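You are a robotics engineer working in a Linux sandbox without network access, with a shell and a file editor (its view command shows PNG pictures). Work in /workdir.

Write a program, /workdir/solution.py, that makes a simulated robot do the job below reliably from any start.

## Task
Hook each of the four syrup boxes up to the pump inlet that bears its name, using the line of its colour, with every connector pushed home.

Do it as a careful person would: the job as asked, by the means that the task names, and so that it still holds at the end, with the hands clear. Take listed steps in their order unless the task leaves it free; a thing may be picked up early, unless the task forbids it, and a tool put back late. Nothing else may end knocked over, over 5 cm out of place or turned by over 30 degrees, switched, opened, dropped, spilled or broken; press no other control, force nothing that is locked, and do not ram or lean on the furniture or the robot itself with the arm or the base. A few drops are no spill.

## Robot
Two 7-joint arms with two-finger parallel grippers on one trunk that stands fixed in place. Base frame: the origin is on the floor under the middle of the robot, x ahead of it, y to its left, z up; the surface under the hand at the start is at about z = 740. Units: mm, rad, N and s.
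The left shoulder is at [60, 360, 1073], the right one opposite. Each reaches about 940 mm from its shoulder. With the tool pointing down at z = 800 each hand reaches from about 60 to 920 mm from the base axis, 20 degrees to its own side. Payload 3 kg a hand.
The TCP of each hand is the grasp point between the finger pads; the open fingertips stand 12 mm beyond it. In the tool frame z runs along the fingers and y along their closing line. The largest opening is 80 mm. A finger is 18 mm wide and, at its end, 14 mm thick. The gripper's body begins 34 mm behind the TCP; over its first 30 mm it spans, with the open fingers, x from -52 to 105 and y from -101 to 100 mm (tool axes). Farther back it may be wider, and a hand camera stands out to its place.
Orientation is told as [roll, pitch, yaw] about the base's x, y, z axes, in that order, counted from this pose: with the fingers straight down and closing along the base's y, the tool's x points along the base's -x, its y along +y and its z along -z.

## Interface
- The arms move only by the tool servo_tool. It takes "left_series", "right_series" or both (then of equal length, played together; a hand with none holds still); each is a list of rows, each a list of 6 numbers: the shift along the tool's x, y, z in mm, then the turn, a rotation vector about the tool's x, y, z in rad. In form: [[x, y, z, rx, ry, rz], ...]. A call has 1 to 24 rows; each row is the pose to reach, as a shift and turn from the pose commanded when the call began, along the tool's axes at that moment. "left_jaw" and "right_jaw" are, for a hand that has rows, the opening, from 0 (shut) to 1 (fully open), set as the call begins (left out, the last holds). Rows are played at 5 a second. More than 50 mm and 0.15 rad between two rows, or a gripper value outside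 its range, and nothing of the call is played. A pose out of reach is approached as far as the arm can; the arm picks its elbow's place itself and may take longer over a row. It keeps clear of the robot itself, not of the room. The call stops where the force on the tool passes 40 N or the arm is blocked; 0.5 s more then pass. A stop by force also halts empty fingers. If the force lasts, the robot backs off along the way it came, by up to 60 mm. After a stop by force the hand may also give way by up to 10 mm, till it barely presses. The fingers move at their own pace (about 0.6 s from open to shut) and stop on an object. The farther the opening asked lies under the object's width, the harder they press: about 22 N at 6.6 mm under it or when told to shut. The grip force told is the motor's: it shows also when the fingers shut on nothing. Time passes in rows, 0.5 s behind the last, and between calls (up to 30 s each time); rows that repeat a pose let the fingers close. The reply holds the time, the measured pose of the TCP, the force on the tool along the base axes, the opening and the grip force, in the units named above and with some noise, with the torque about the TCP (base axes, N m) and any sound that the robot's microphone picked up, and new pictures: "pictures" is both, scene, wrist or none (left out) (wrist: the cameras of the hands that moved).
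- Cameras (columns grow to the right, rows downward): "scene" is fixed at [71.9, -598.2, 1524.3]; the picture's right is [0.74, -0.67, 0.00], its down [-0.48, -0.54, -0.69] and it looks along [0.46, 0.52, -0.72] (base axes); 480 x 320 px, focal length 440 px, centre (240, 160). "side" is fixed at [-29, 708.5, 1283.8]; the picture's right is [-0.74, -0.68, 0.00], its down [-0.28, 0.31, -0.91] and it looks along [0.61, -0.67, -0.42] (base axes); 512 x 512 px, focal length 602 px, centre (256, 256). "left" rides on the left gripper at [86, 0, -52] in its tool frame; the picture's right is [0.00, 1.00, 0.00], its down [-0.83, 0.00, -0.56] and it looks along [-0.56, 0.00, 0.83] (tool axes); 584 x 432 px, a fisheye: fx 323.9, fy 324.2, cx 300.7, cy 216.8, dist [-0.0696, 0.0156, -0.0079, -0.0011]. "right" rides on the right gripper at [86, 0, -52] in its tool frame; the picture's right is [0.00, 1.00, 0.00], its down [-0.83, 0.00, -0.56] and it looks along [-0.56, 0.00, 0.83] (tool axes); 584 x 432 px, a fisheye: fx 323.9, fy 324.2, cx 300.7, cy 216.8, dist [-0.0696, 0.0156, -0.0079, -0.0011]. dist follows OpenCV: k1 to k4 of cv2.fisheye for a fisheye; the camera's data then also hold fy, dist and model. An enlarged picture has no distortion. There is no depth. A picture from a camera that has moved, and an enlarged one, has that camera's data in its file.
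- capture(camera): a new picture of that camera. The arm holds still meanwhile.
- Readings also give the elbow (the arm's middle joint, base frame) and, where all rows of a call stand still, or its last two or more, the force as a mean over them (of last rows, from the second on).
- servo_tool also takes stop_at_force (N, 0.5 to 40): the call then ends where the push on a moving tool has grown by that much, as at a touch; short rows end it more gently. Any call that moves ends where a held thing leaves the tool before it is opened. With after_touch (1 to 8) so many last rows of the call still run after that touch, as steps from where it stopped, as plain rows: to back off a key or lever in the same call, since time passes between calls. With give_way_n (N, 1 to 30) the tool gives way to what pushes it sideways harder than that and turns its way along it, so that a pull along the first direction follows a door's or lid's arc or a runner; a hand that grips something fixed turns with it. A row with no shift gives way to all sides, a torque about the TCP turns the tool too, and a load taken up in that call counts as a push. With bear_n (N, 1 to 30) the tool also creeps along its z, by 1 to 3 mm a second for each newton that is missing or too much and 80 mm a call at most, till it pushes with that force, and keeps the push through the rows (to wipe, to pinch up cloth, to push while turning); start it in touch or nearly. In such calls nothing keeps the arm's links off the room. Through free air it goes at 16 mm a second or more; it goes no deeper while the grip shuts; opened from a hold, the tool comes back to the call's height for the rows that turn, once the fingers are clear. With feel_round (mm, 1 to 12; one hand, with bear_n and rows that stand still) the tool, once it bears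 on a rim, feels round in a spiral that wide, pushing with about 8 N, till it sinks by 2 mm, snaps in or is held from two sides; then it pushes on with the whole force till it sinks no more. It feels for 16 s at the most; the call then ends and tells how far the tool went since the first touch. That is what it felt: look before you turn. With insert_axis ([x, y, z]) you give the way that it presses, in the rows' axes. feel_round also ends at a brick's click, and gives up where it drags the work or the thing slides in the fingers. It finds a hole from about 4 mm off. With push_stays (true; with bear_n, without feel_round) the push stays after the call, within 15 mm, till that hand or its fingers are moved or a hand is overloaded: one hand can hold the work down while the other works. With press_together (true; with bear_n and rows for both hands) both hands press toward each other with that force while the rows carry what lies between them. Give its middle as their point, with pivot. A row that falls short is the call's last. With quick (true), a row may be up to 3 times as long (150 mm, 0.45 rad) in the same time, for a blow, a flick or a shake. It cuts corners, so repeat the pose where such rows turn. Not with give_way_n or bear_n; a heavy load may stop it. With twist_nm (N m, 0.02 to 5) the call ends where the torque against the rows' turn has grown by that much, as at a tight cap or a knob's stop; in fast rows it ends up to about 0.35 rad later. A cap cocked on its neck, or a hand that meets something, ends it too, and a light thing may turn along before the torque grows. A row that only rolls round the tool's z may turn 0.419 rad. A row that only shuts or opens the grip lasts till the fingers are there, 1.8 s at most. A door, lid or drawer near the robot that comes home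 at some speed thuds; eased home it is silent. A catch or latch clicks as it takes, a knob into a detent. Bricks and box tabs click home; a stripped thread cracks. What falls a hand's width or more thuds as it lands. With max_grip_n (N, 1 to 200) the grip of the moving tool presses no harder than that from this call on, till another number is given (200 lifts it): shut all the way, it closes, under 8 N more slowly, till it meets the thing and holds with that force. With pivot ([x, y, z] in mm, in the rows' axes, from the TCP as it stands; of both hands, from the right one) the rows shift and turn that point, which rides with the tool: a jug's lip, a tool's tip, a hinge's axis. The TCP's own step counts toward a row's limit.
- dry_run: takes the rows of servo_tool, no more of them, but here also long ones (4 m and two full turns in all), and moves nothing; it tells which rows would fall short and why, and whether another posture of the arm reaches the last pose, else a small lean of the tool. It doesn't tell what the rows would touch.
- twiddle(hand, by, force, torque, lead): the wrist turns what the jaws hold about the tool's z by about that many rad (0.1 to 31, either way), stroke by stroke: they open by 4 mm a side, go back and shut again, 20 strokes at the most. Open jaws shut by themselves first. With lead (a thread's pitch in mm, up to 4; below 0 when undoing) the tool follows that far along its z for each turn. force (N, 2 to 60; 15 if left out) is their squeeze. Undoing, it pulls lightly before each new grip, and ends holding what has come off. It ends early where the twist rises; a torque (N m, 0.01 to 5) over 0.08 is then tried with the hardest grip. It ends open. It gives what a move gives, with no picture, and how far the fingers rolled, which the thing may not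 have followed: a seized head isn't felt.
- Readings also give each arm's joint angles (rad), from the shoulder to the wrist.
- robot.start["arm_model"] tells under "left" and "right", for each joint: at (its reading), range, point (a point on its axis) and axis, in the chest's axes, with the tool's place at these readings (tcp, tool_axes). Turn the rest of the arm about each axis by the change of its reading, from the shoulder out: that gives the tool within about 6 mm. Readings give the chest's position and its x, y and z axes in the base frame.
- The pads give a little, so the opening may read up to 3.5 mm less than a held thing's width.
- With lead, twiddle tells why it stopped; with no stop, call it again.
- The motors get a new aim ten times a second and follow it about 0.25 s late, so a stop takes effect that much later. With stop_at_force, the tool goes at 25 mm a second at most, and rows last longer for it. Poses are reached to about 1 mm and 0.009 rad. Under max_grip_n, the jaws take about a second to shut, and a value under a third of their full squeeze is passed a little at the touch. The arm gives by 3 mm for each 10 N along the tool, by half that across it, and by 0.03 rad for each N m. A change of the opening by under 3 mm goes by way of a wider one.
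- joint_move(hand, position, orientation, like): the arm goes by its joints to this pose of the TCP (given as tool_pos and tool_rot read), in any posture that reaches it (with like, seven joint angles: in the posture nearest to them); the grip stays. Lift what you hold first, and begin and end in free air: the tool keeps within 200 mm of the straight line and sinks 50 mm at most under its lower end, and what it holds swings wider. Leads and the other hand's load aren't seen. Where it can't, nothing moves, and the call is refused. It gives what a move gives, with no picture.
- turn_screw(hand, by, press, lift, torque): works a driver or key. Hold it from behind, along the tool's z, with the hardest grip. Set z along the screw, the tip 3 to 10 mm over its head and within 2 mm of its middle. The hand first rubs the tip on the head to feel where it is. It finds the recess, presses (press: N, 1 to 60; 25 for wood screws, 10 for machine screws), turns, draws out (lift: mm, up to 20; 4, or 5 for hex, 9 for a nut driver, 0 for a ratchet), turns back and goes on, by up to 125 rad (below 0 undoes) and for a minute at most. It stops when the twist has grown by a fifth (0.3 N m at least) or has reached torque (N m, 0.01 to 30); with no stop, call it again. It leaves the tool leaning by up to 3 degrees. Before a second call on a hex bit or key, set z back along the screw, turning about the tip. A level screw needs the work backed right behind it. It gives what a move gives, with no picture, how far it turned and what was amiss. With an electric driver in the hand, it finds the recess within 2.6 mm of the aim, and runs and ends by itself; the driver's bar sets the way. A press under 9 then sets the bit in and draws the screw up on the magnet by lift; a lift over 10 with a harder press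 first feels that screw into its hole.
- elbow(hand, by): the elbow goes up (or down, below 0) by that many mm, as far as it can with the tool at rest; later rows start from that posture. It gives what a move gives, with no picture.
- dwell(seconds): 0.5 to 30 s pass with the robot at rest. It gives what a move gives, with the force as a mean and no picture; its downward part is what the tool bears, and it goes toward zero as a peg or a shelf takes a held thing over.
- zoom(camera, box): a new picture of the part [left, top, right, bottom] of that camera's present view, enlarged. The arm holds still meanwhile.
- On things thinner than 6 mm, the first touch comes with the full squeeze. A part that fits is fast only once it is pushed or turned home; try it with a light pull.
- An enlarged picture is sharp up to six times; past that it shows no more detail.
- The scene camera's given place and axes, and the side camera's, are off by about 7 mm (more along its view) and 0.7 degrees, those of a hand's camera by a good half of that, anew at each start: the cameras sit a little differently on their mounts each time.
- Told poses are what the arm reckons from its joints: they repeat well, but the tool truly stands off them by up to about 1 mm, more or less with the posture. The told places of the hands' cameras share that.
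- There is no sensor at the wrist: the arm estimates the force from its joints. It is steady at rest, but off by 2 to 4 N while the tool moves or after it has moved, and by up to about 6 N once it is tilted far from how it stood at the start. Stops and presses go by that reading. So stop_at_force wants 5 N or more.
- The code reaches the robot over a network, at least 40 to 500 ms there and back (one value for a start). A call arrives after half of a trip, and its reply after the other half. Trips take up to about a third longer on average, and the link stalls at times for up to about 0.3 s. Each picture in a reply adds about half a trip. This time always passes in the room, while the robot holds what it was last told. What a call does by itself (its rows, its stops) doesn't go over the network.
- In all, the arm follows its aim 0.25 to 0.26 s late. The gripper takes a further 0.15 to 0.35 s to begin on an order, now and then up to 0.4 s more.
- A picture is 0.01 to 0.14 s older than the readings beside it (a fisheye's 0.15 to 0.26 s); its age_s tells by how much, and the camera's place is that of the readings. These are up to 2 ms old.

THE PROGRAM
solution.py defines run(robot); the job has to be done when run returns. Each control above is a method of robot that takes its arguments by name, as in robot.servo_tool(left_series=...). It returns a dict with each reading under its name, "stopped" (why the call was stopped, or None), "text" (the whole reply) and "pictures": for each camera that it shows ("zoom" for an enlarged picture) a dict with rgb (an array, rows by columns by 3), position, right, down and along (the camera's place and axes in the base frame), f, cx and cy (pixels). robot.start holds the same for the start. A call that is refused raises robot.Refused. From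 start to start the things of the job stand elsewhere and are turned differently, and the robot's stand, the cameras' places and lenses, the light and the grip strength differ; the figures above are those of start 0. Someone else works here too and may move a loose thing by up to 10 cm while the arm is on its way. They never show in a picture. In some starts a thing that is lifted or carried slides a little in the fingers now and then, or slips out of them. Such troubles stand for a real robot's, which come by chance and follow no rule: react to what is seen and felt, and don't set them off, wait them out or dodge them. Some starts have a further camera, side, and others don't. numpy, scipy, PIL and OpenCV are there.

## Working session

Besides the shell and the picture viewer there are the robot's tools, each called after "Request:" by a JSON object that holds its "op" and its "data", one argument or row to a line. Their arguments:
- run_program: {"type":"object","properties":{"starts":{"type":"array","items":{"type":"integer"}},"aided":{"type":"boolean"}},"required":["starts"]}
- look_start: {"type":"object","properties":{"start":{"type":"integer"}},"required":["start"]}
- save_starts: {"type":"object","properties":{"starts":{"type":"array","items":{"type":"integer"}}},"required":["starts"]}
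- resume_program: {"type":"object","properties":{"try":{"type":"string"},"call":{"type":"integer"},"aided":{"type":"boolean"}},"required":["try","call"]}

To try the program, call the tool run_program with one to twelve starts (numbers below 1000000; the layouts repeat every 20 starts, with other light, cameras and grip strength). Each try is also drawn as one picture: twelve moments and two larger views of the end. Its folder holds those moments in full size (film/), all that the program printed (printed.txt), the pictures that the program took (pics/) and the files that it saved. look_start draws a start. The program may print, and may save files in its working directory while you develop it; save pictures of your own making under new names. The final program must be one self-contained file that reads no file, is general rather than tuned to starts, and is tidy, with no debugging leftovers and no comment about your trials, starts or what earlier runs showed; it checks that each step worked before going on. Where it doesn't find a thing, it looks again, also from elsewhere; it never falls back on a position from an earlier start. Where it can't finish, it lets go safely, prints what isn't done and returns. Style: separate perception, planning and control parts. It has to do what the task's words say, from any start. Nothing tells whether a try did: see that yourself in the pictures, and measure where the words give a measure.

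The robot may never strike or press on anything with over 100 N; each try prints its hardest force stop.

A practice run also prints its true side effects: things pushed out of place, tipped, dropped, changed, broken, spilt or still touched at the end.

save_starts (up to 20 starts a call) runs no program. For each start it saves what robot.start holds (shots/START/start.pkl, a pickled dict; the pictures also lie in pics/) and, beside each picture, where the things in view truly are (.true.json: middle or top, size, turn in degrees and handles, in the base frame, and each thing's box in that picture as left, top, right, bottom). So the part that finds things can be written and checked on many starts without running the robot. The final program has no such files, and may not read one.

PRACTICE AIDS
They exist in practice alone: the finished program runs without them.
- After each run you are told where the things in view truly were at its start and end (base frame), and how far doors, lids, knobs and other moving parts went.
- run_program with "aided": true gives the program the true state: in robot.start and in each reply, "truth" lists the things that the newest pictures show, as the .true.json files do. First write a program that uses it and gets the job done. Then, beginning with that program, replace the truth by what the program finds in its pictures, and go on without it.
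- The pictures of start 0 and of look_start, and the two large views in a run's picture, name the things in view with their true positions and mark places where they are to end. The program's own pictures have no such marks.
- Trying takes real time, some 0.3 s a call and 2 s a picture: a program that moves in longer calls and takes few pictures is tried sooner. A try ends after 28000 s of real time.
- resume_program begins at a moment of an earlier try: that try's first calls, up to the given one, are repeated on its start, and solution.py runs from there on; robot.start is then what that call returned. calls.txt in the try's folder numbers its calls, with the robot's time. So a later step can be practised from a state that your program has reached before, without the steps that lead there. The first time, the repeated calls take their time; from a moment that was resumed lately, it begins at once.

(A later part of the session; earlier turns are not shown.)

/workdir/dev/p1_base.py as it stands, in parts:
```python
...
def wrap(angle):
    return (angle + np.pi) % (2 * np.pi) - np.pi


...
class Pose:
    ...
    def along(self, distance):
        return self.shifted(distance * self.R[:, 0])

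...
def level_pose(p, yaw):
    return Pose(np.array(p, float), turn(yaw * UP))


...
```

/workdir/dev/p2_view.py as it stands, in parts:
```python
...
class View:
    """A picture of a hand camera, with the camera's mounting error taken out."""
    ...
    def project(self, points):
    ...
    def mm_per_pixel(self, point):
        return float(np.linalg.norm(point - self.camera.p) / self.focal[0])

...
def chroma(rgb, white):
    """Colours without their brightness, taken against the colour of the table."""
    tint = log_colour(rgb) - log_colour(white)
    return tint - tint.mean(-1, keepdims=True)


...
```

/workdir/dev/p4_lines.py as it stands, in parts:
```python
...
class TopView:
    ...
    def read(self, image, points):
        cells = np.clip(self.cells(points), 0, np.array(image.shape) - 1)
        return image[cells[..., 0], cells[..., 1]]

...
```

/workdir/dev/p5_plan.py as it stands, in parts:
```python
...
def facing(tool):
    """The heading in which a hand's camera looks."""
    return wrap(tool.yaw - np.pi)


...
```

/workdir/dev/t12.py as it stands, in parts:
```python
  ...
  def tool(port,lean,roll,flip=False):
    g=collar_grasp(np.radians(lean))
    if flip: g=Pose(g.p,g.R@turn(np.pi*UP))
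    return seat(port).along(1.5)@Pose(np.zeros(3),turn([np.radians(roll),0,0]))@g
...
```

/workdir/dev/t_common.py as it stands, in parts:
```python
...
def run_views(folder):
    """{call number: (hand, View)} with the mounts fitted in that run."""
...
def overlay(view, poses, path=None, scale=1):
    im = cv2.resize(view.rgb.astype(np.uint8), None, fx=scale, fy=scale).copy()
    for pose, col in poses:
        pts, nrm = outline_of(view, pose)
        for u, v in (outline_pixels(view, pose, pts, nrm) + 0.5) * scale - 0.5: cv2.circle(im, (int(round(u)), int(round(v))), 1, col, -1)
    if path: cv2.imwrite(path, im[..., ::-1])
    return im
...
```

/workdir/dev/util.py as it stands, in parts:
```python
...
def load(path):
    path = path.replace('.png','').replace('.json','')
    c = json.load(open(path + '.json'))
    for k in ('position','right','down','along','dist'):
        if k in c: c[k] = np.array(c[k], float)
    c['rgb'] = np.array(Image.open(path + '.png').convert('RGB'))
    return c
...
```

```bash
cd /workdir; for s in 11 0 2 8; do tail -1 runs/013_start$s/trace.txt; done; grep -h -B7 " hover " runs/013_start11/trace.txt | grep -E "TRUE|find_again| hover " | sed -E "s/zoom \{[^}]*\}//" | awk '{printf "%s | ", $0} / hover /{print ""}' | sed -E 's/ +/ /g; s/find_again -> Connector//; s/hover -> //' | cut -c1-230
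```

```text
910 real 2336 s, cpu 86 s
673 real 1758 s, cpu 66 s
935 real 2317 s, cpu 85 s
872 real 2380 s, cpu 99 s
 33 TRUE red [ 398. -166. 751.] y-94 | 33 (red P(396.1 -166.0 751.0 y-93.9 p0.0 r0)) | 36 TRUE red [ 398. -166. 751.] y-94 | 36 P(395.8 -163.0 751.0 y-93.9 p0.0 r0) | 
 62 TRUE orange [316. 286. 751.] y91 | 62 (orange P(313.3 285.3 751.0 y90.1 p0.0 r0)) | 65 TRUE orange [316. 286. 751.] y91 | 65 P(313.4 279.5 755.7 y90.6 p-8.0 r-0) | 
 84 TRUE brown [502. 417. 751.] y84 | 84 (brown P(500.3 416.4 751.0 y84.1 p0.0 r0)) | 87 TRUE brown [502. 417. 751.] y84 | 87 P(499.0 416.7 753.1 y84.0 p0.1 r7) | 
104 TRUE brown [476. 393. 751.] y71 | 104 (brown P(473.0 392.9 751.0 y71.4 p0.0 r0)) | 107 TRUE brown [476. 393. 751.] y71 | 107 P(473.2 391.7 751.0 y71.3 p0.0 r0) | 
133 TRUE green [ 473. -338. 751.] y-95 | 133 (green P(474.5 -339.7 751.0 y-94.8 p0.0 r0)) | 136 TRUE green [ 473. -338. 751.] y-95 | 136 P(473.7 -339.7 751.0 y-94.8 p0.0 r0) | 
153 TRUE green [ 436. -362. 752.] y-97 | 153 (green P(434.4 -362.2 751.0 y-96.2 p0.0 r0)) | 156 TRUE green [ 436. -362. 752.] y-97 | 156 P(434.0 -362.2 751.0 y-96.2 p0.0 r0) | 
177 TRUE green [ 424. -378. 751.] y-96 | 177 (green P(421.7 -377.9 751.0 y-95.8 p0.0 r0)) | 180 TRUE green [ 424. -378. 751.] y-96 | 180 P(421.2 -378.0 751.0 y-95.7 p0.0 r0) | 
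208 TRUE orange [315. 287. 751.] y92 | 208 (orange P(316.1 285.5 751.0 y93.1 p0.0 r0)) | 209 hover SETBACK the right hand fell short | 
236 TRUE orange [315. 231. 751.] y93 | 236 (orange P(316.5 228.2 751.0 y93.8 p0.0 r0)) | 239 TRUE orange [315. 231. 751.] y93 | 239 P(313.0 227.1 755.4 y93.8 p0.2 r14) | 
257 TRUE orange [383. 231. 752.] y87 | 257 (orange P(380.8 231.2 751.0 y86.0 p0.0 r0)) | 260 TRUE orange [383. 231. 752.] y87 | 260 P(380.1 224.3 756.8 y87.4 p-9.0 r-0) | 
280 TRUE orange [394. 229. 752.] y80 | 280 (orange P(392.6 229.3 751.0 y80.8 p0.0 r0)) | 283 TRUE orange [394. 229. 752.] y80 | 283 P(390.4 222.9 756.3 y81.2 p-6.1 r5) | 
300 TRUE orange [405. 227. 752.] y74 | 300 (orange P(403.6 226.3 751.0 y74.0 p0.0 r0)) | 303 TRUE orange [405. 227. 752.] y74 | 303 P(388.1 233.2 771.6 y74.6 p-0.2 r2) | 
333 TRUE orange [326. 179. 751.] y76 | 333 (orange P(324.6 178.9 751.0 y75.8 p0.0 r0)) | 336 TRUE orange [326. 179. 751.] y76 | 336 P(322.1 173.3 755.7 y76.9 p-5.0 r7) | 
353 TRUE orange [324. 183. 751.] y70 | 353 (orange P(322.4 183.3 751.0 y69.9 p0.0 r0)) | 356 TRUE orange [324. 183. 751.] y70 | 356 P(318.7 175.9 757.2 y67.7 p-8.8 r-6) | 
377 TRUE red [455. 460. 751.] y63 | 377 (red P(452.8 459.8 751.0 y62.7 p0.0 r0)) | 380 TRUE red [455. 460. 751.] y63 | 380 P(450.8 455.2 754.6 y63.1 p-3.8 r-0) | 
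398 TRUE red [452. 464. 751.] y63 | 398 (red P(451.1 464.1 751.0 y63.4 p0.0 r0)) | 401 TRUE red [452. 464. 751.] y63 | 401 P(449.0 464.8 754.8 y63.2 p0.0 r10) | 
417 TRUE red [469. 438. 751.] y59 | 417 (red P(467.0 437.7 751.0 y59.7 p0.0 r0)) | 420 TRUE red [469. 438. 751.] y59 | 420 P(464.1 433.0 754.6 y59.1 p-4.3 r-0) | 
437 TRUE red [467. 441. 751.] y58 | 437 (red P(465.6 440.6 751.0 y58.4 p0.0 r0)) | 440 TRUE red [467. 441. 751.] y58 | 440 P(463.9 441.6 754.5 y58.2 p0.2 r10) | 
456 TRUE red [485. 468. 751.] y57 | 456 (red P(483.2 468.2 751.0 y58.0 p0.0 r0)) | 459 TRUE red [485. 468. 751.] y57 | 459 P(480.2 464.5 754.7 y57.2 p-4.1 r-0) | 
477 TRUE red [484. 471. 751.] y59 | 477 (red P(483.1 470.1 751.0 y59.1 p0.0 r0)) | 480 TRUE red [484. 471. 751.] y59 | 480 P(481.1 471.3 754.6 y59.0 p0.1 r10) | 
497 TRUE red [447. 470. 751.] y57 | 497 (red P(444.8 471.0 751.0 y56.4 p0.0 r0)) | 500 TRUE red [447. 470. 751.] y57 | 500 P(442.5 466.5 754.6 y56.8 p-4.1 r-0) | 
520 TRUE red [451. 476. 751.] y60 | 520 (red P(450.0 475.5 751.0 y60.3 p0.0 r0)) | 523 TRUE red [451. 476. 751.] y60 | 523 P(448.2 476.7 754.7 y60.1 p0.1 r9) | 
539 TRUE red [484. 449. 751.] y56 | 539 (red P(481.9 448.4 751.0 y56.8 p0.0 r0)) | 542 TRUE red [484. 449. 751.] y56 | 542 P(479.1 444.2 754.6 y56.1 p-4.4 r-0) | 
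559 TRUE red [482. 453. 751.] y56 | 559 (red P(481.1 452.7 751.0 y55.6 p0.0 r0)) | 562 TRUE red [482. 453. 751.] y56 | 562 P(478.9 453.8 754.4 y55.6 p0.1 r10) | 
584 TRUE brown [ 442. -205. 751.] y-57 | 584 (brown P(443.5 -205.8 751.0 y-57.0 p0.0 r0)) | 587 TRUE brown [ 442. -205. 751.] y-57 | 587 P(443.1 -206.0 751.0 y-57.0 p0.0 r0) | 
603 TRUE orange [ 340. -373. 751.] y-81 | 603 (orange P(337.8 -373.8 751.0 y-80.0 p0.0 r0)) | 606 TRUE orange [ 340. -373. 751.] y-81 | 606 P(337.0 -369.6 753.6 y-80.5 p-5.5 r0) | 
635 TRUE brown [ 442. -262. 751.] y-57 | 635 (brown P(441.3 -263.4 751.0 y-56.6 p0.0 r0)) | 638 TRUE brown [ 442. -262. 751.] y-57 | 638 P(440.9 -264.1 751.0 y-56.4 p0.0 r0) | 
667 TRUE red [436. 465. 751.] y71 | 667 (red P(433.9 463.9 751.0 y71.0 p0.0 r0)) | 670 TRUE red [436. 465. 751.] y71 | 670 P(432.6 460.1 754.4 y71.2 p-3.7 r-0) | 
709 TRUE green [482. 218. 751.] y36 | 709 (green P(479.6 218.3 751.0 y36.1 p0.0 r0)) | 712 TRUE green [482. 218. 751.] y36 | 712 P(479.3 217.8 751.0 y36.1 p0.0 r0) | 
738 TRUE red [426. 435. 751.] y70 | 738 (red P(423.5 434.6 751.0 y69.8 p0.0 r0)) | 741 TRUE red [426. 435. 751.] y70 | 741 P(421.8 430.3 754.2 y69.3 p-4.0 r-0) | 
796 TRUE orange [ 339. -332. 751.] y-59 | 796 (orange P(337.2 -333.5 751.0 y-57.7 p0.0 r0)) | 798 hover SETBACK the right hand fell short | 
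828 TRUE orange [ 348. -289. 751.] y-50 | 828 (orange P(347.4 -291.1 751.0 y-48.4 p0.0 r0)) | 831 TRUE orange [ 348. -289. 751.] y-50 | 831 P(345.5 -289.1 753.9 y-50.6 p-10.4 r-5) | 
871 TRUE orange [ 356. -260. 751.] y-39 | 871 (orange P(355.8 -261.7 751.0 y-39.3 p0.0 r0)) | 874 TRUE orange [ 356. -260. 751.] y-38 | 874 P(352.7 -260.3 754.6 y-39.6 p-11.4 r-6) | 
892 TRUE orange [ 357. -264. 751.] y-35 | 892 (orange P(359.0 -263.2 751.0 y-35.0 p0.0 r0)) | 895 TRUE orange [ 357. -264. 751.] y-35 | 895 P(358.1 -265.1 753.4 y-35.0 p-0.1 r-12) | 
```

```bash
cd /workdir/dev; cat > mkhover.py <<'EOF'
"""collects (above, close, colour, truth) of aided runs into view/hovers.pkl"""
import sys; sys.path.insert(0,'/workdir/dev')
from t_common import *
out=[]
for folder in sys.argv[1:]:
    V=run_views(folder); log=pickle.load(open(f'/workdir/runs/{folder}/log.pkl','rb'))[1]
    lines=open(f'/workdir/runs/{folder}/trace.txt').read().split('\n'); last=None; seen=[]
    for l in lines:
        m=re.match(r' *(\d+) find_again  -> Connector\((\w+) P\((\S+) (\S+) \S+ y(\S+)',l)
        if m: last=m
        m=re.match(r' *(\d+) hover  -> P',l)
        if m and last:
            a,b=int(last[1]),int(m[1]); col=last[2]; r=np.array([float(last[3]),float(last[4]),751])
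            T=[t for t in log[b-1][2].get('truth',[]) if t['name']==col+' connector']
            if not T: continue
            t=min(T,key=lambda t:np.linalg.norm(np.array(t['centre'])-r))
            if any(np.linalg.norm(np.array(t['centre'])-p)<6 and c==col and abs(wrap(facing(V[b][1].tool)-f))<0.5 for p,c,f in seen): continue
            seen.append((np.array(t['centre']),col,facing(V[b][1].tool)))
            pk=lambda v:(dict(v.picture,rgb=cv2.imencode('.png',v.picture['rgb'])[1]),v.tool.p,v.tool.R,v.camera.p,v.camera.R,v.white)
            out.append((folder,a,b,V[b][0],col,t['centre'],t['yaw']+90,pk(V[a][1]),pk(V[b][1])))
pickle.dump(out,open('/workdir/view/hovers.pkl','wb')); print(len(out))
EOF
python3 mkhover.py 013_start11 013_start0 013_start2 013_start8
cat >> t_common.py <<'EOF'
def hovers(path='/workdir/view/hovers.pkl'):
    def mk(e):
        pic, tp, tR, cp, cR, w = e; v = View(dict(pic, rgb=cv2.imdecode(pic['rgb'], 1)), Pose(tp, tR), white=w); v.camera = Pose(cp, cR); return v
    for folder, a, b, h, col, c, yaw, A, B in pickle.load(open(path, 'rb')):
        yield f'{folder[-2:]}:{b}', h, col, level_pose(c, np.radians(yaw)).along(-1.0), mk(A), mk(B)
def crop(v, poses, centre, mm=32, size=240, label='', gamma=0.65):
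    import copy
    p = v.project(centre).astype(int); r = int(mm / v.mm_per_pixel(centre)); w = copy.copy(v); w.rgb = 255 * (v.rgb / 255) ** gamma
    im = np.pad(overlay(w, poses), ((400, 400), (400, 400), (0, 0)))
    im = cv2.resize(im[p[1] + 400 - r:p[1] + 400 + r, p[0] + 400 - r:p[0] + 400 + r], (size, size), interpolation=cv2.INTER_AREA)
    cv2.putText(im, label, (3, 14), 0, 0.45, (0, 0, 255), 1); return im
def sheet(ims, cols, path='/workdir/view/a.png'):
    ims = ims + [ims[0] * 0] * (-len(ims) % cols)
    cv2.imwrite(path, np.vstack([np.hstack(ims[k:k + cols]) for k in range(0, len(ims), cols)])[..., ::-1])
EOF
cat > t21.py <<'EOF'
from t_common import *
ims=[]; n=0
for name,h,col,true,A,B in hovers():
    if name in ('11:65','11:303','11:380','11:831','11:87','11:36'):
        for v in (A,B):
            ims.append(crop(v,[],true.p,size=450,label=name))
            if v is B:
                c=np.linalg.norm(chroma(v.smoothed,v.white),axis=-1); import copy; w=copy.copy(v); w.rgb=cv2.applyColorMap(np.clip(c*128,0,255).astype(np.uint8),cv2.COLORMAP_JET)[...,::-1].astype(np.float32)
                ims.append(crop(w,[(true,(255,255,255))],true.p,size=450,gamma=1))
sheet(ims[:12],3)
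EOF
python3 t21.py
```

```text
122
```

View /workdir/view/a.png

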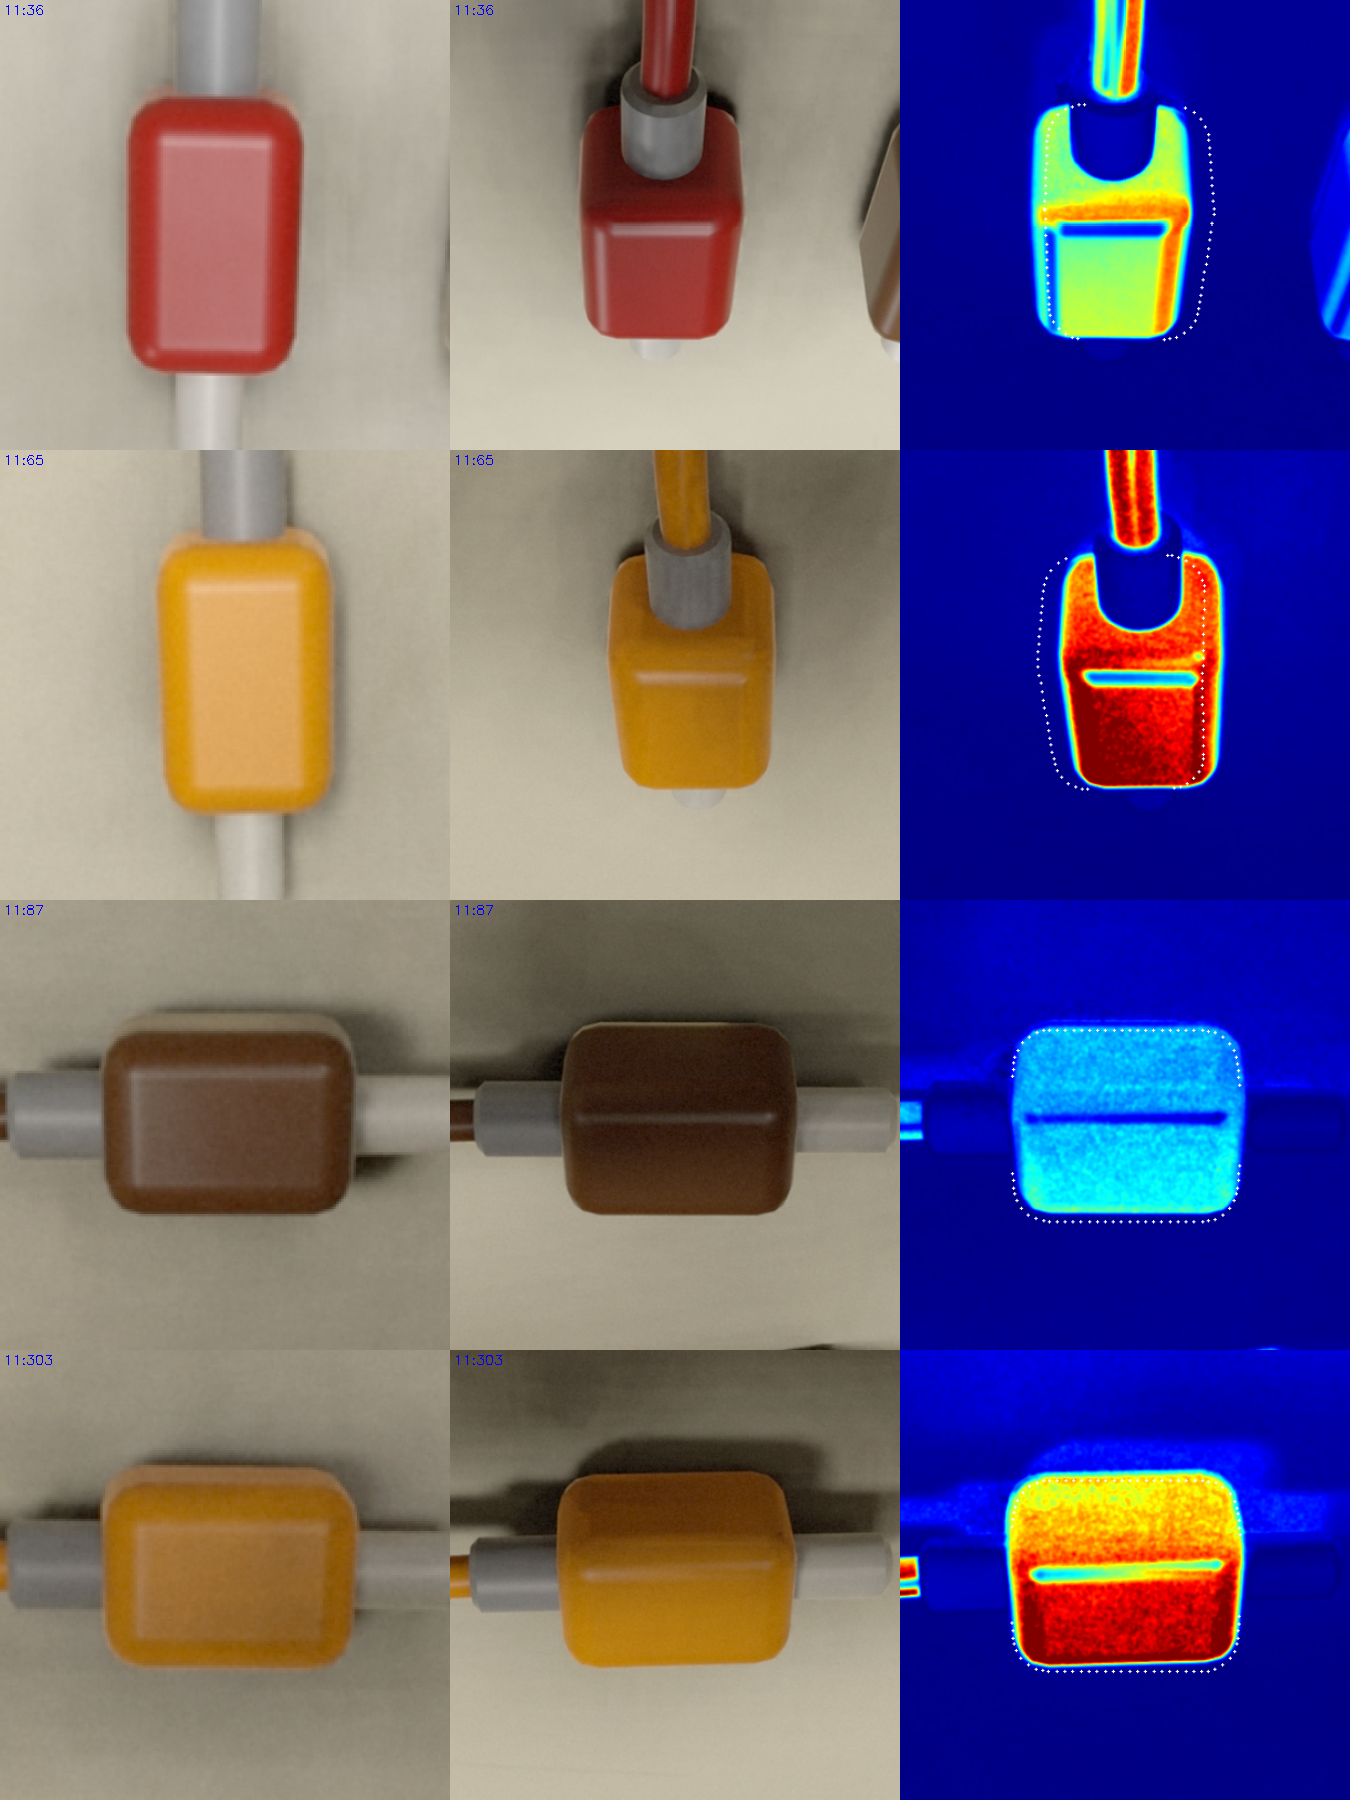

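```bash
cd /workdir && wc -l dev/p*.py && cat dev/p1_base.py dev/p2_view.py dev/p3_rings.py
```

```text
  129 dev/p1_base.py
  100 dev/p2_view.py
  181 dev/p3_rings.py
  213 dev/p4_lines.py
  387 dev/p5_plan.py
  462 dev/p6_control.py
 1472 total
"""Hooks four syrup boxes up to the pump inlets of their colour with the lines that lie on the table."""
from collections import Counter, namedtuple
from contextlib import suppress
from dataclasses import dataclass, replace
from functools import cached_property
from itertools import product

import cv2
import numpy as np
from scipy.ndimage import binary_fill_holes
from scipy.optimize import least_squares
from scipy.spatial.transform import Rotation

# ======================================================================================
# Shapes and frames (mm)
# ======================================================================================

SYRUPS = {"green": "lime", "brown": "tea", "red": "cola", "orange": "orange"}
COLOURS = tuple(SYRUPS)
Port = namedtuple("Port", "kind colour")
PORTS = [Port(kind, colour) for kind in ("pump", "box") for colour in COLOURS]
HANDS = ("left", "right")
SIDE = {"left": 1.0, "right": -1.0}
UP = np.array([0.0, 0.0, 1.0])

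TABLE_Z = 740.0
PORT_Z = TABLE_Z + 50.0
RING_OUTER, RING_INNER = 20.0, 9.0
BOX_WIDTH, BOX_DEPTH, BOX_HEIGHT = 110.0, 170.0, 190.0
PUMP_WIDTH, PUMP_DEPTH, PUMP_HEIGHT = 250.0, 120.0, 132.0

# A connector's frame has its origin in the middle of the body and its x along the spigot.
BODY_HALF = np.array([15.8, 11.0, 11.0])
BODY_ROUNDING = 5.0
SPIGOT_END, SPIGOT_RADIUS = 30.0, 4.5
COLLAR_END, COLLAR_RADIUS = -28.0, 5.75
TUBE_RADIUS, LINE_LENGTH = 3.5, 590.0

TOOL_DOWN = np.diag([-1.0, 1.0, -1.0])
CAMERA_IN_TOOL = np.array([86.0, 0.0, -52.0])


def unit(v):
    return v / np.linalg.norm(v, axis=-1, keepdims=True)


def turn(vector):
    return Rotation.from_rotvec(vector).as_matrix()


def turn_of(matrix):
    return Rotation.from_matrix(matrix).as_rotvec()


def heading(yaw):
    yaw = np.asarray(yaw, float)
    return np.stack([np.cos(yaw), np.sin(yaw), np.zeros_like(yaw)], -1)


def wrap(angle):
    return (angle + np.pi) % (2 * np.pi) - np.pi


@dataclass
class Pose:
    p: np.ndarray
    R: np.ndarray

    def __matmul__(self, other):
        return Pose(self.p + self.R @ other.p, self.R @ other.R)

    def inverse(self):
        return Pose(-self.R.T @ self.p, self.R.T)

    def to_world(self, points):
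        return np.asarray(points, float) @ self.R.T + self.p

    def to_local(self, points):
        return (np.asarray(points, float) - self.p) @ self.R

    def shifted(self, by):
        return Pose(self.p + by, self.R)

    def along(self, distance):
        return self.shifted(distance * self.R[:, 0])

    def towards(self, other, share):
        return Pose(self.p + share * (other.p - self.p), self.R @ turn(share * turn_of(self.R.T @ other.R)))

    @property
    def yaw(self):
        return float(np.arctan2(self.R[1, 0], self.R[0, 0]))

    @property
    def pitch(self):
        return float(np.arcsin(np.clip(self.R[2, 0], -1.0, 1.0)))


def level_pose(p, yaw):
    return Pose(np.array(p, float), turn(yaw * UP))


def tilted_pose(p, yaw, pitch, roll=0.0):
    return Pose(np.array(p, float), turn(yaw * UP) @ turn([0.0, -pitch, 0.0]) @ turn([roll, 0.0, 0.0]))


def at_height(pose, z):
    return pose.shifted((z - pose.p[2]) * UP)


def apart(one, other):
    """The distance between two poses as seen from above."""
    return float(np.linalg.norm((one.p - other.p)[:2]))


def tool_axes(yaw, lean):
    """Fingers down, then leaned so that they point `lean` ahead along the heading `yaw`."""
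    return turn(yaw * UP) @ turn([0.0, -lean, 0.0]) @ TOOL_DOWN


def grid_of(*axes):
    return np.stack(np.meshgrid(*axes, indexing="ij"), -1)


def seat(port_pose, roll=0.0):
    """The pose of a connector that is home in a port."""
    return port_pose @ tilted_pose([-BODY_HALF[0], 0.0, 0.0], 0.0, 0.0, roll)


# ======================================================================================
# Perception
# ======================================================================================

class View:
    """A picture of a hand camera, with the camera's mounting error taken out."""

    def __init__(self, picture, tool, mount=np.zeros(6), white=None):
        self.picture, self.tool, self.white = picture, tool, white
        self.rgb = np.asarray(picture["rgb"], np.float32)
        self.focal = np.array([picture["f"], picture.get("fy", picture["f"])], float)
        self.centre = np.array([picture["cx"], picture["cy"]], float) - 0.5
        self.dist = np.asarray(picture["dist"], float) if picture.get("model") == "fisheye" else None
        told = np.array([picture["right"], picture["down"], picture["along"]], float).T
        u, _, vt = np.linalg.svd(told)
        self.told = Pose(np.asarray(picture["position"], float), u @ vt)
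        self.camera = self.mounted(mount)

    def mounted(self, mount):
        return Pose(self.told.p + self.tool.R @ mount[:3], turn(self.tool.R @ mount[3:]) @ self.told.R)

    @cached_property
    def smoothed(self):
        return cv2.GaussianBlur(self.rgb, (0, 0), 1.2)

    def project(self, points):
        local = self.camera.to_local(points)
        if self.dist is None:
            return self.centre + self.focal * local[..., :2] / np.maximum(local[..., 2:], 1e-3)
        off_axis = np.hypot(local[..., 0], local[..., 1]) + 1e-9
        angle = np.minimum(np.arctan2(off_axis, local[..., 2]), 1.45)
        bent = angle * np.polyval(np.r_[self.dist[::-1], 1.0], angle * angle)
        return self.centre + self.focal * local[..., :2] * (bent / off_axis)[..., None]

    def shows(self, pixels, border=2):
        height, width = self.rgb.shape[:2]
        u, v = pixels[..., 0], pixels[..., 1]
        inside = (u >= border) & (u < width - border) & (v >= border) & (v < height - border)
        if self.dist is not None:
            inside &= np.linalg.norm((pixels - self.centre) / self.focal, axis=-1) < 0.95
        return inside

    def sample(self, pixels, image=None):
        image = self.rgb if image is None else image
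        flat = np.asarray(pixels, np.float32).reshape(-1, 2)
        count = len(flat)
        flat = np.pad(flat, ((0, -count % 1024), (0, 0))).reshape(-1, 1024, 2)
        values = cv2.remap(image, flat, None, cv2.INTER_LINEAR, borderMode=cv2.BORDER_REPLICATE)
        return values.reshape((-1,) + image.shape[2:])[:count].reshape(pixels.shape[:-1] + image.shape[2:])

    def mm_per_pixel(self, point):
        return float(np.linalg.norm(point - self.camera.p) / self.focal[0])

    def at_height(self, points, z):
        """The points at height z on the lines of sight through the given points."""
        rays = points - self.camera.p
        return self.camera.p + rays * ((z - self.camera.p[2]) / rays[..., 2])[..., None]

    def past_hand(self, points, opening=80.0):
        """False for the points that the camera's own hand hides."""
        eye = self.tool.to_local(self.camera.p)
        ray = self.tool.to_local(points) - eye
        ahead = np.maximum(-ray[..., 0], 1e-6)
        z = eye[2] + ray[..., 2] * (eye[0] - 10.0) / ahead
        y = np.abs(eye[1] + ray[..., 1] * eye[0] / ahead) - opening / 2
        return (z > 17.0) | ((z > -28.0) & ((y < -6.0) | (y > 28.0 - 0.5 * z)))


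def log_colour(rgb):
    return np.log(np.asarray(rgb, np.float32) + 6.0)


def chroma(rgb, white):
    """Colours without their brightness, taken against the colour of the table."""
    tint = log_colour(rgb) - log_colour(white)
    return tint - tint.mean(-1, keepdims=True)


def hue_purity_depth(rgb, white):
    """Hue in degrees, purity and depth of colours, taken against the colour of the table."""
    tint = log_colour(rgb) - log_colour(white)
    depth = -tint.min(-1)
    hue = np.degrees(np.arctan2(tint[..., 1] - tint[..., 2], tint[..., 0] - tint[..., 1]))
    return hue, np.ptp(tint, axis=-1) / np.maximum(depth, 0.15), depth


def step_along(profiles, offsets):
    """Place and height of the steepest rise of each profile."""
    slope = np.diff(profiles, axis=1)
    middles = (offsets[1:] + offsets[:-1]) / 2
    width = max(2, len(middles) // 6)
    summed = cv2.GaussianBlur(slope.astype(np.float32), (0, 1), width / 2, borderType=cv2.BORDER_CONSTANT)
    place = np.argmax(summed, axis=1).astype(float)
    index = np.arange(len(middles))
    for _ in range(3):
        weight = np.maximum(slope, 0) * np.clip(1.5 * width + 1 - np.abs(index - place[:, None]), 0, 1)
        place = (weight @ index + 1e-6 * place) / (weight.sum(1) + 1e-6)
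    return np.interp(place, index, middles), weight.sum(1)


# ---- Ports ---------------------------------------------------------------------------

@dataclass
class Ring:
    """The coloured ring round a port; the pose's x points into the port."""
    pose: Pose
    rgb: np.ndarray
    backing: np.ndarray
    support: float
    hollow: bool

    def port(self, white):
        """The port that has such a ring: boxes are of brown card, the pump is grey."""
        hue, purity, _ = hue_purity_depth(self.rgb, white)
        if purity < 0.2:
            return None
        colour = "green" if hue > 100 else "red" if hue < 30 else "orange" if purity > 0.63 else "brown"
        tint = log_colour(self.backing) - log_colour(white)
        return Port("box" if tint[0] - tint[2] > 0.35 else "pump", colour)


def circle(radius, angles):
    return np.stack(np.broadcast_arrays(0.0, radius * np.cos(angles), radius * np.sin(angles)), -1)


def ring_candidates(view, xs, ys, most=14):
    """Places at port height where the picture shows an even ring on an even, unlike backing."""
    grid = grid_of(xs, ys, PORT_Z)[:, :, 0]
    pixels = view.project(grid)
    usable = view.shows(pixels, 8) & view.past_hand(grid) & (grid[..., 0] > view.camera.p[0] + 60)
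    if not usable.any():
        return []
    image = cv2.GaussianBlur(log_colour(view.rgb), (0, 0), 0.7)
    points, pixels = grid[usable], pixels[usable]
    upward = view.project(points + UP) - pixels
    angles = np.arange(10) * np.pi / 5
    pattern = np.r_[circle(14.5, angles), circle(24.5, angles), circle(7.0, angles[::2]), circle(0.0, angles[:1])]
    best, best_yaw = np.zeros(usable.shape, np.float32), np.zeros(usable.shape)
    for yaw in np.radians([-30, -15, 0, 15, 30]):
        across = view.project(points + heading(yaw + np.pi / 2)) - pixels
        spots = pixels[:, None] + pattern[None, :, 1:2] * across[:, None] + pattern[None, :, 2:3] * upward[:, None]
        values = view.sample(spots, image)
        ring, backing, middle = values[:, :10], values[:, 10:20], values[:, 20:]
        contrast = np.linalg.norm(ring.mean(1) - backing.mean(1), axis=-1)
        hollow = np.linalg.norm(middle - ring.mean(1, keepdims=True), axis=-1).mean(1)
        spread = np.sqrt(ring.var(1).sum(-1)) + np.sqrt(backing.var(1).sum(-1))
        score = np.zeros(usable.shape, np.float32)
        score[usable] = np.minimum(contrast, 2.0 * hollow) / (spread + 0.06)
        best_yaw[score > best] = yaw
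        best = np.maximum(best, score)
    peaks = np.argwhere((best == cv2.dilate(best, np.ones((11, 11)))) & (best > 0.7))
    peaks = sorted(map(tuple, peaks), key=lambda at: -best[at])[:most]
    return [level_pose(grid[at], best_yaw[at]) for at in peaks]


def ring_edges(view, pose, reach):
    """Points of the ring's outer edge near where `pose` has it, and the ring's two colours."""
    angles = np.arange(48) * np.pi / 24
    offsets = np.linspace(-reach, reach, 25)
    points = pose.to_world(circle(RING_OUTER + offsets[None, :], angles[:, None]))
    pixels = view.project(points)
    seen = view.shows(pixels).all(1)
    if seen.sum() < 16:
        return None
    inner = view.sample(view.project(pose.to_world(circle(14.5, angles[seen]))))
    outer = view.sample(view.project(pose.to_world(circle(25.0, angles[seen]))))
    rgb, backing = np.median(inner, 0), np.median(outer, 0)
    change = backing - rgb
    size = change @ change + 1e-6
    values = view.sample(pixels[seen]) - rgb
    profiles = values @ change / size
    place, height = step_along(profiles, offsets)
    foreign = np.linalg.norm(values - np.clip(profiles, -0.3, 1.3)[..., None] * change, axis=-1).max(1)
    good = (height > 0.45) & (height < 1.8) & (foreign < 0.45 * np.sqrt(size) + 6)
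    return pose.to_world(circle(RING_OUTER + place[good], angles[seen][good])), rgb, backing


def fit_ring(view, guess, height_sigma=0.3, yaw_sigma=0.5, reach=5.0):
    """The ring near `guess`, fitted to its outer edge, or None where there is none."""
    eye = view.camera.p
    pixel = view.mm_per_pixel(guess.p)
    noise = 0.1 + 0.3 * pixel
    start = np.r_[guess.p, guess.yaw, 0.0]
    sigma = np.array([30.0, 30.0, height_sigma, yaw_sigma, 0.03 + 0.3 * pixel])
    x = start.copy()
    for width in (reach, max(3.0, 3 * pixel), max(1.5, 2.5 * pixel)):
        found = ring_edges(view, level_pose(x[:3], x[3]), width)
        if found is None or len(found[0]) < 14:
            return None
        rays = found[0] - eye

        def misfit(x):
            normal = heading(x[3])
            hits = eye + rays * ((x[:3] - eye) @ normal / (rays @ normal))[:, None]
            return np.r_[(np.linalg.norm(hits - x[:3], axis=1) - RING_OUTER - x[4]) / noise, (x - start) / sigma]

        x = least_squares(misfit, x, loss="soft_l1", x_scale=[1, 1, 1, 0.05, 1], max_nfev=20).x
    support = np.sum(np.abs(misfit(x)[:len(rays)]) < 2.0) / 48
    pose = level_pose(x[:3], x[3])
    middle = view.sample(view.project(pose.to_world(circle(np.array([[3.0], [7.2]]), np.arange(12) * np.pi / 6))))
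    hollow = np.median(np.linalg.norm(middle - found[1], axis=-1), axis=1).max()
    contrast = np.linalg.norm(found[2] - found[1])
    if support < 0.3 or contrast < 8 or abs(wrap(x[3])) > 1.2:
        return None
    return Ring(pose, found[1], found[2], support, hollow > 0.3 * contrast)


def find_rings(view, near=None, radius=130.0):
    """All rings in the picture, or those within `radius` of a point."""
    if near is None:
        xs, ys = np.arange(340.0, 860.0, 3.0), np.arange(-660.0, 660.0, 3.0)
    else:
        xs, ys = (np.arange(c - radius, c + radius, 3.0) for c in near[:2])
    rings = []
    for guess in ring_candidates(view, xs, ys):
        ring = fit_ring(view, guess)
        if ring and ring.hollow and ring.support > 0.65:
            if all(np.linalg.norm(ring.pose.p - other.pose.p) > 25 for other in rings):
                rings.append(ring)
    return rings


Sighting = namedtuple("Sighting", "view port pose")


def sight_ports(view, near=None):
    named = [(ring.port(view.white), ring.pose) for ring in find_rings(view, near)]
    return [Sighting(view, port, pose) for port, pose in named if port]


def agreeing(sightings, port, within=20.0):
    """The largest group of sightings that have the port in one place; the latest such group."""
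    seen = [s for s in reversed(sightings) if s.port == port]
    groups = [[s for s in seen if np.linalg.norm(s.pose.p - one.pose.p) < within] for one in seen]
    return max(groups, key=len, default=[])


def fit_mount(sightings):
    """The shift and turn of a camera on its hand with which its sightings of each port meet."""
    groups = [group for group in (agreeing(sightings, port) for port in PORTS) if len(group) > 1]

    def misfit(x):
        places = x[6:].reshape(-1, 3)
        parts = [x[:3] / 4.0, x[3:6] / 0.008, (places[:, 2] - PORT_Z) / 0.5]
        for group, place in zip(groups, places):
            for view, _, pose in group:
                local = view.mounted(x[:6]).to_local(place)
                parts.append((local - unit(view.camera.to_local(pose.p)) * np.linalg.norm(local)) / 0.2)
        return np.concatenate(parts)

    start = np.r_[np.zeros(6), np.ravel([group[0].pose.p for group in groups])]
    scale = np.r_[np.ones(3), np.full(3, 0.003), np.ones(3 * len(groups))]
    return least_squares(misfit, start, loss="soft_l1", x_scale=scale).x[:6]


def remounted(sighting, mount):
    old = sighting.view
    view = View(old.picture, old.tool, mount, old.white)
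    place = view.at_height(view.camera.to_world(old.camera.to_local(sighting.pose.p)), PORT_Z)
    return Sighting(view, sighting.port, Pose(place, sighting.pose.R))


def median_pose(poses):
    return level_pose(np.median([pose.p for pose in poses], 0), np.median([pose.yaw for pose in poses]))


Block = namedtuple("Block", "name face width depth height")


def blocks_of(ports):
    """The boxes and the pump, from the poses of their ports."""
    blocks = [Block(port, pose, BOX_WIDTH, BOX_DEPTH, BOX_HEIGHT) for port, pose in ports.items() if port.kind == "box"]
    inlets = [pose for port, pose in ports.items() if port.kind == "pump"]
    middle = level_pose(np.mean([pose.p for pose in inlets], 0), np.median([pose.yaw for pose in inlets]))
    return blocks + [Block("pump", middle, PUMP_WIDTH, PUMP_DEPTH, PUMP_HEIGHT)]


def corners_of(block, margin=0.0):
    half, foot = block.width / 2 + margin, TABLE_Z - block.face.p[2]
    local = product((-margin, block.depth + margin), (-half, half), (foot, foot + block.height + margin))
    return block.face.to_world(list(local))
```

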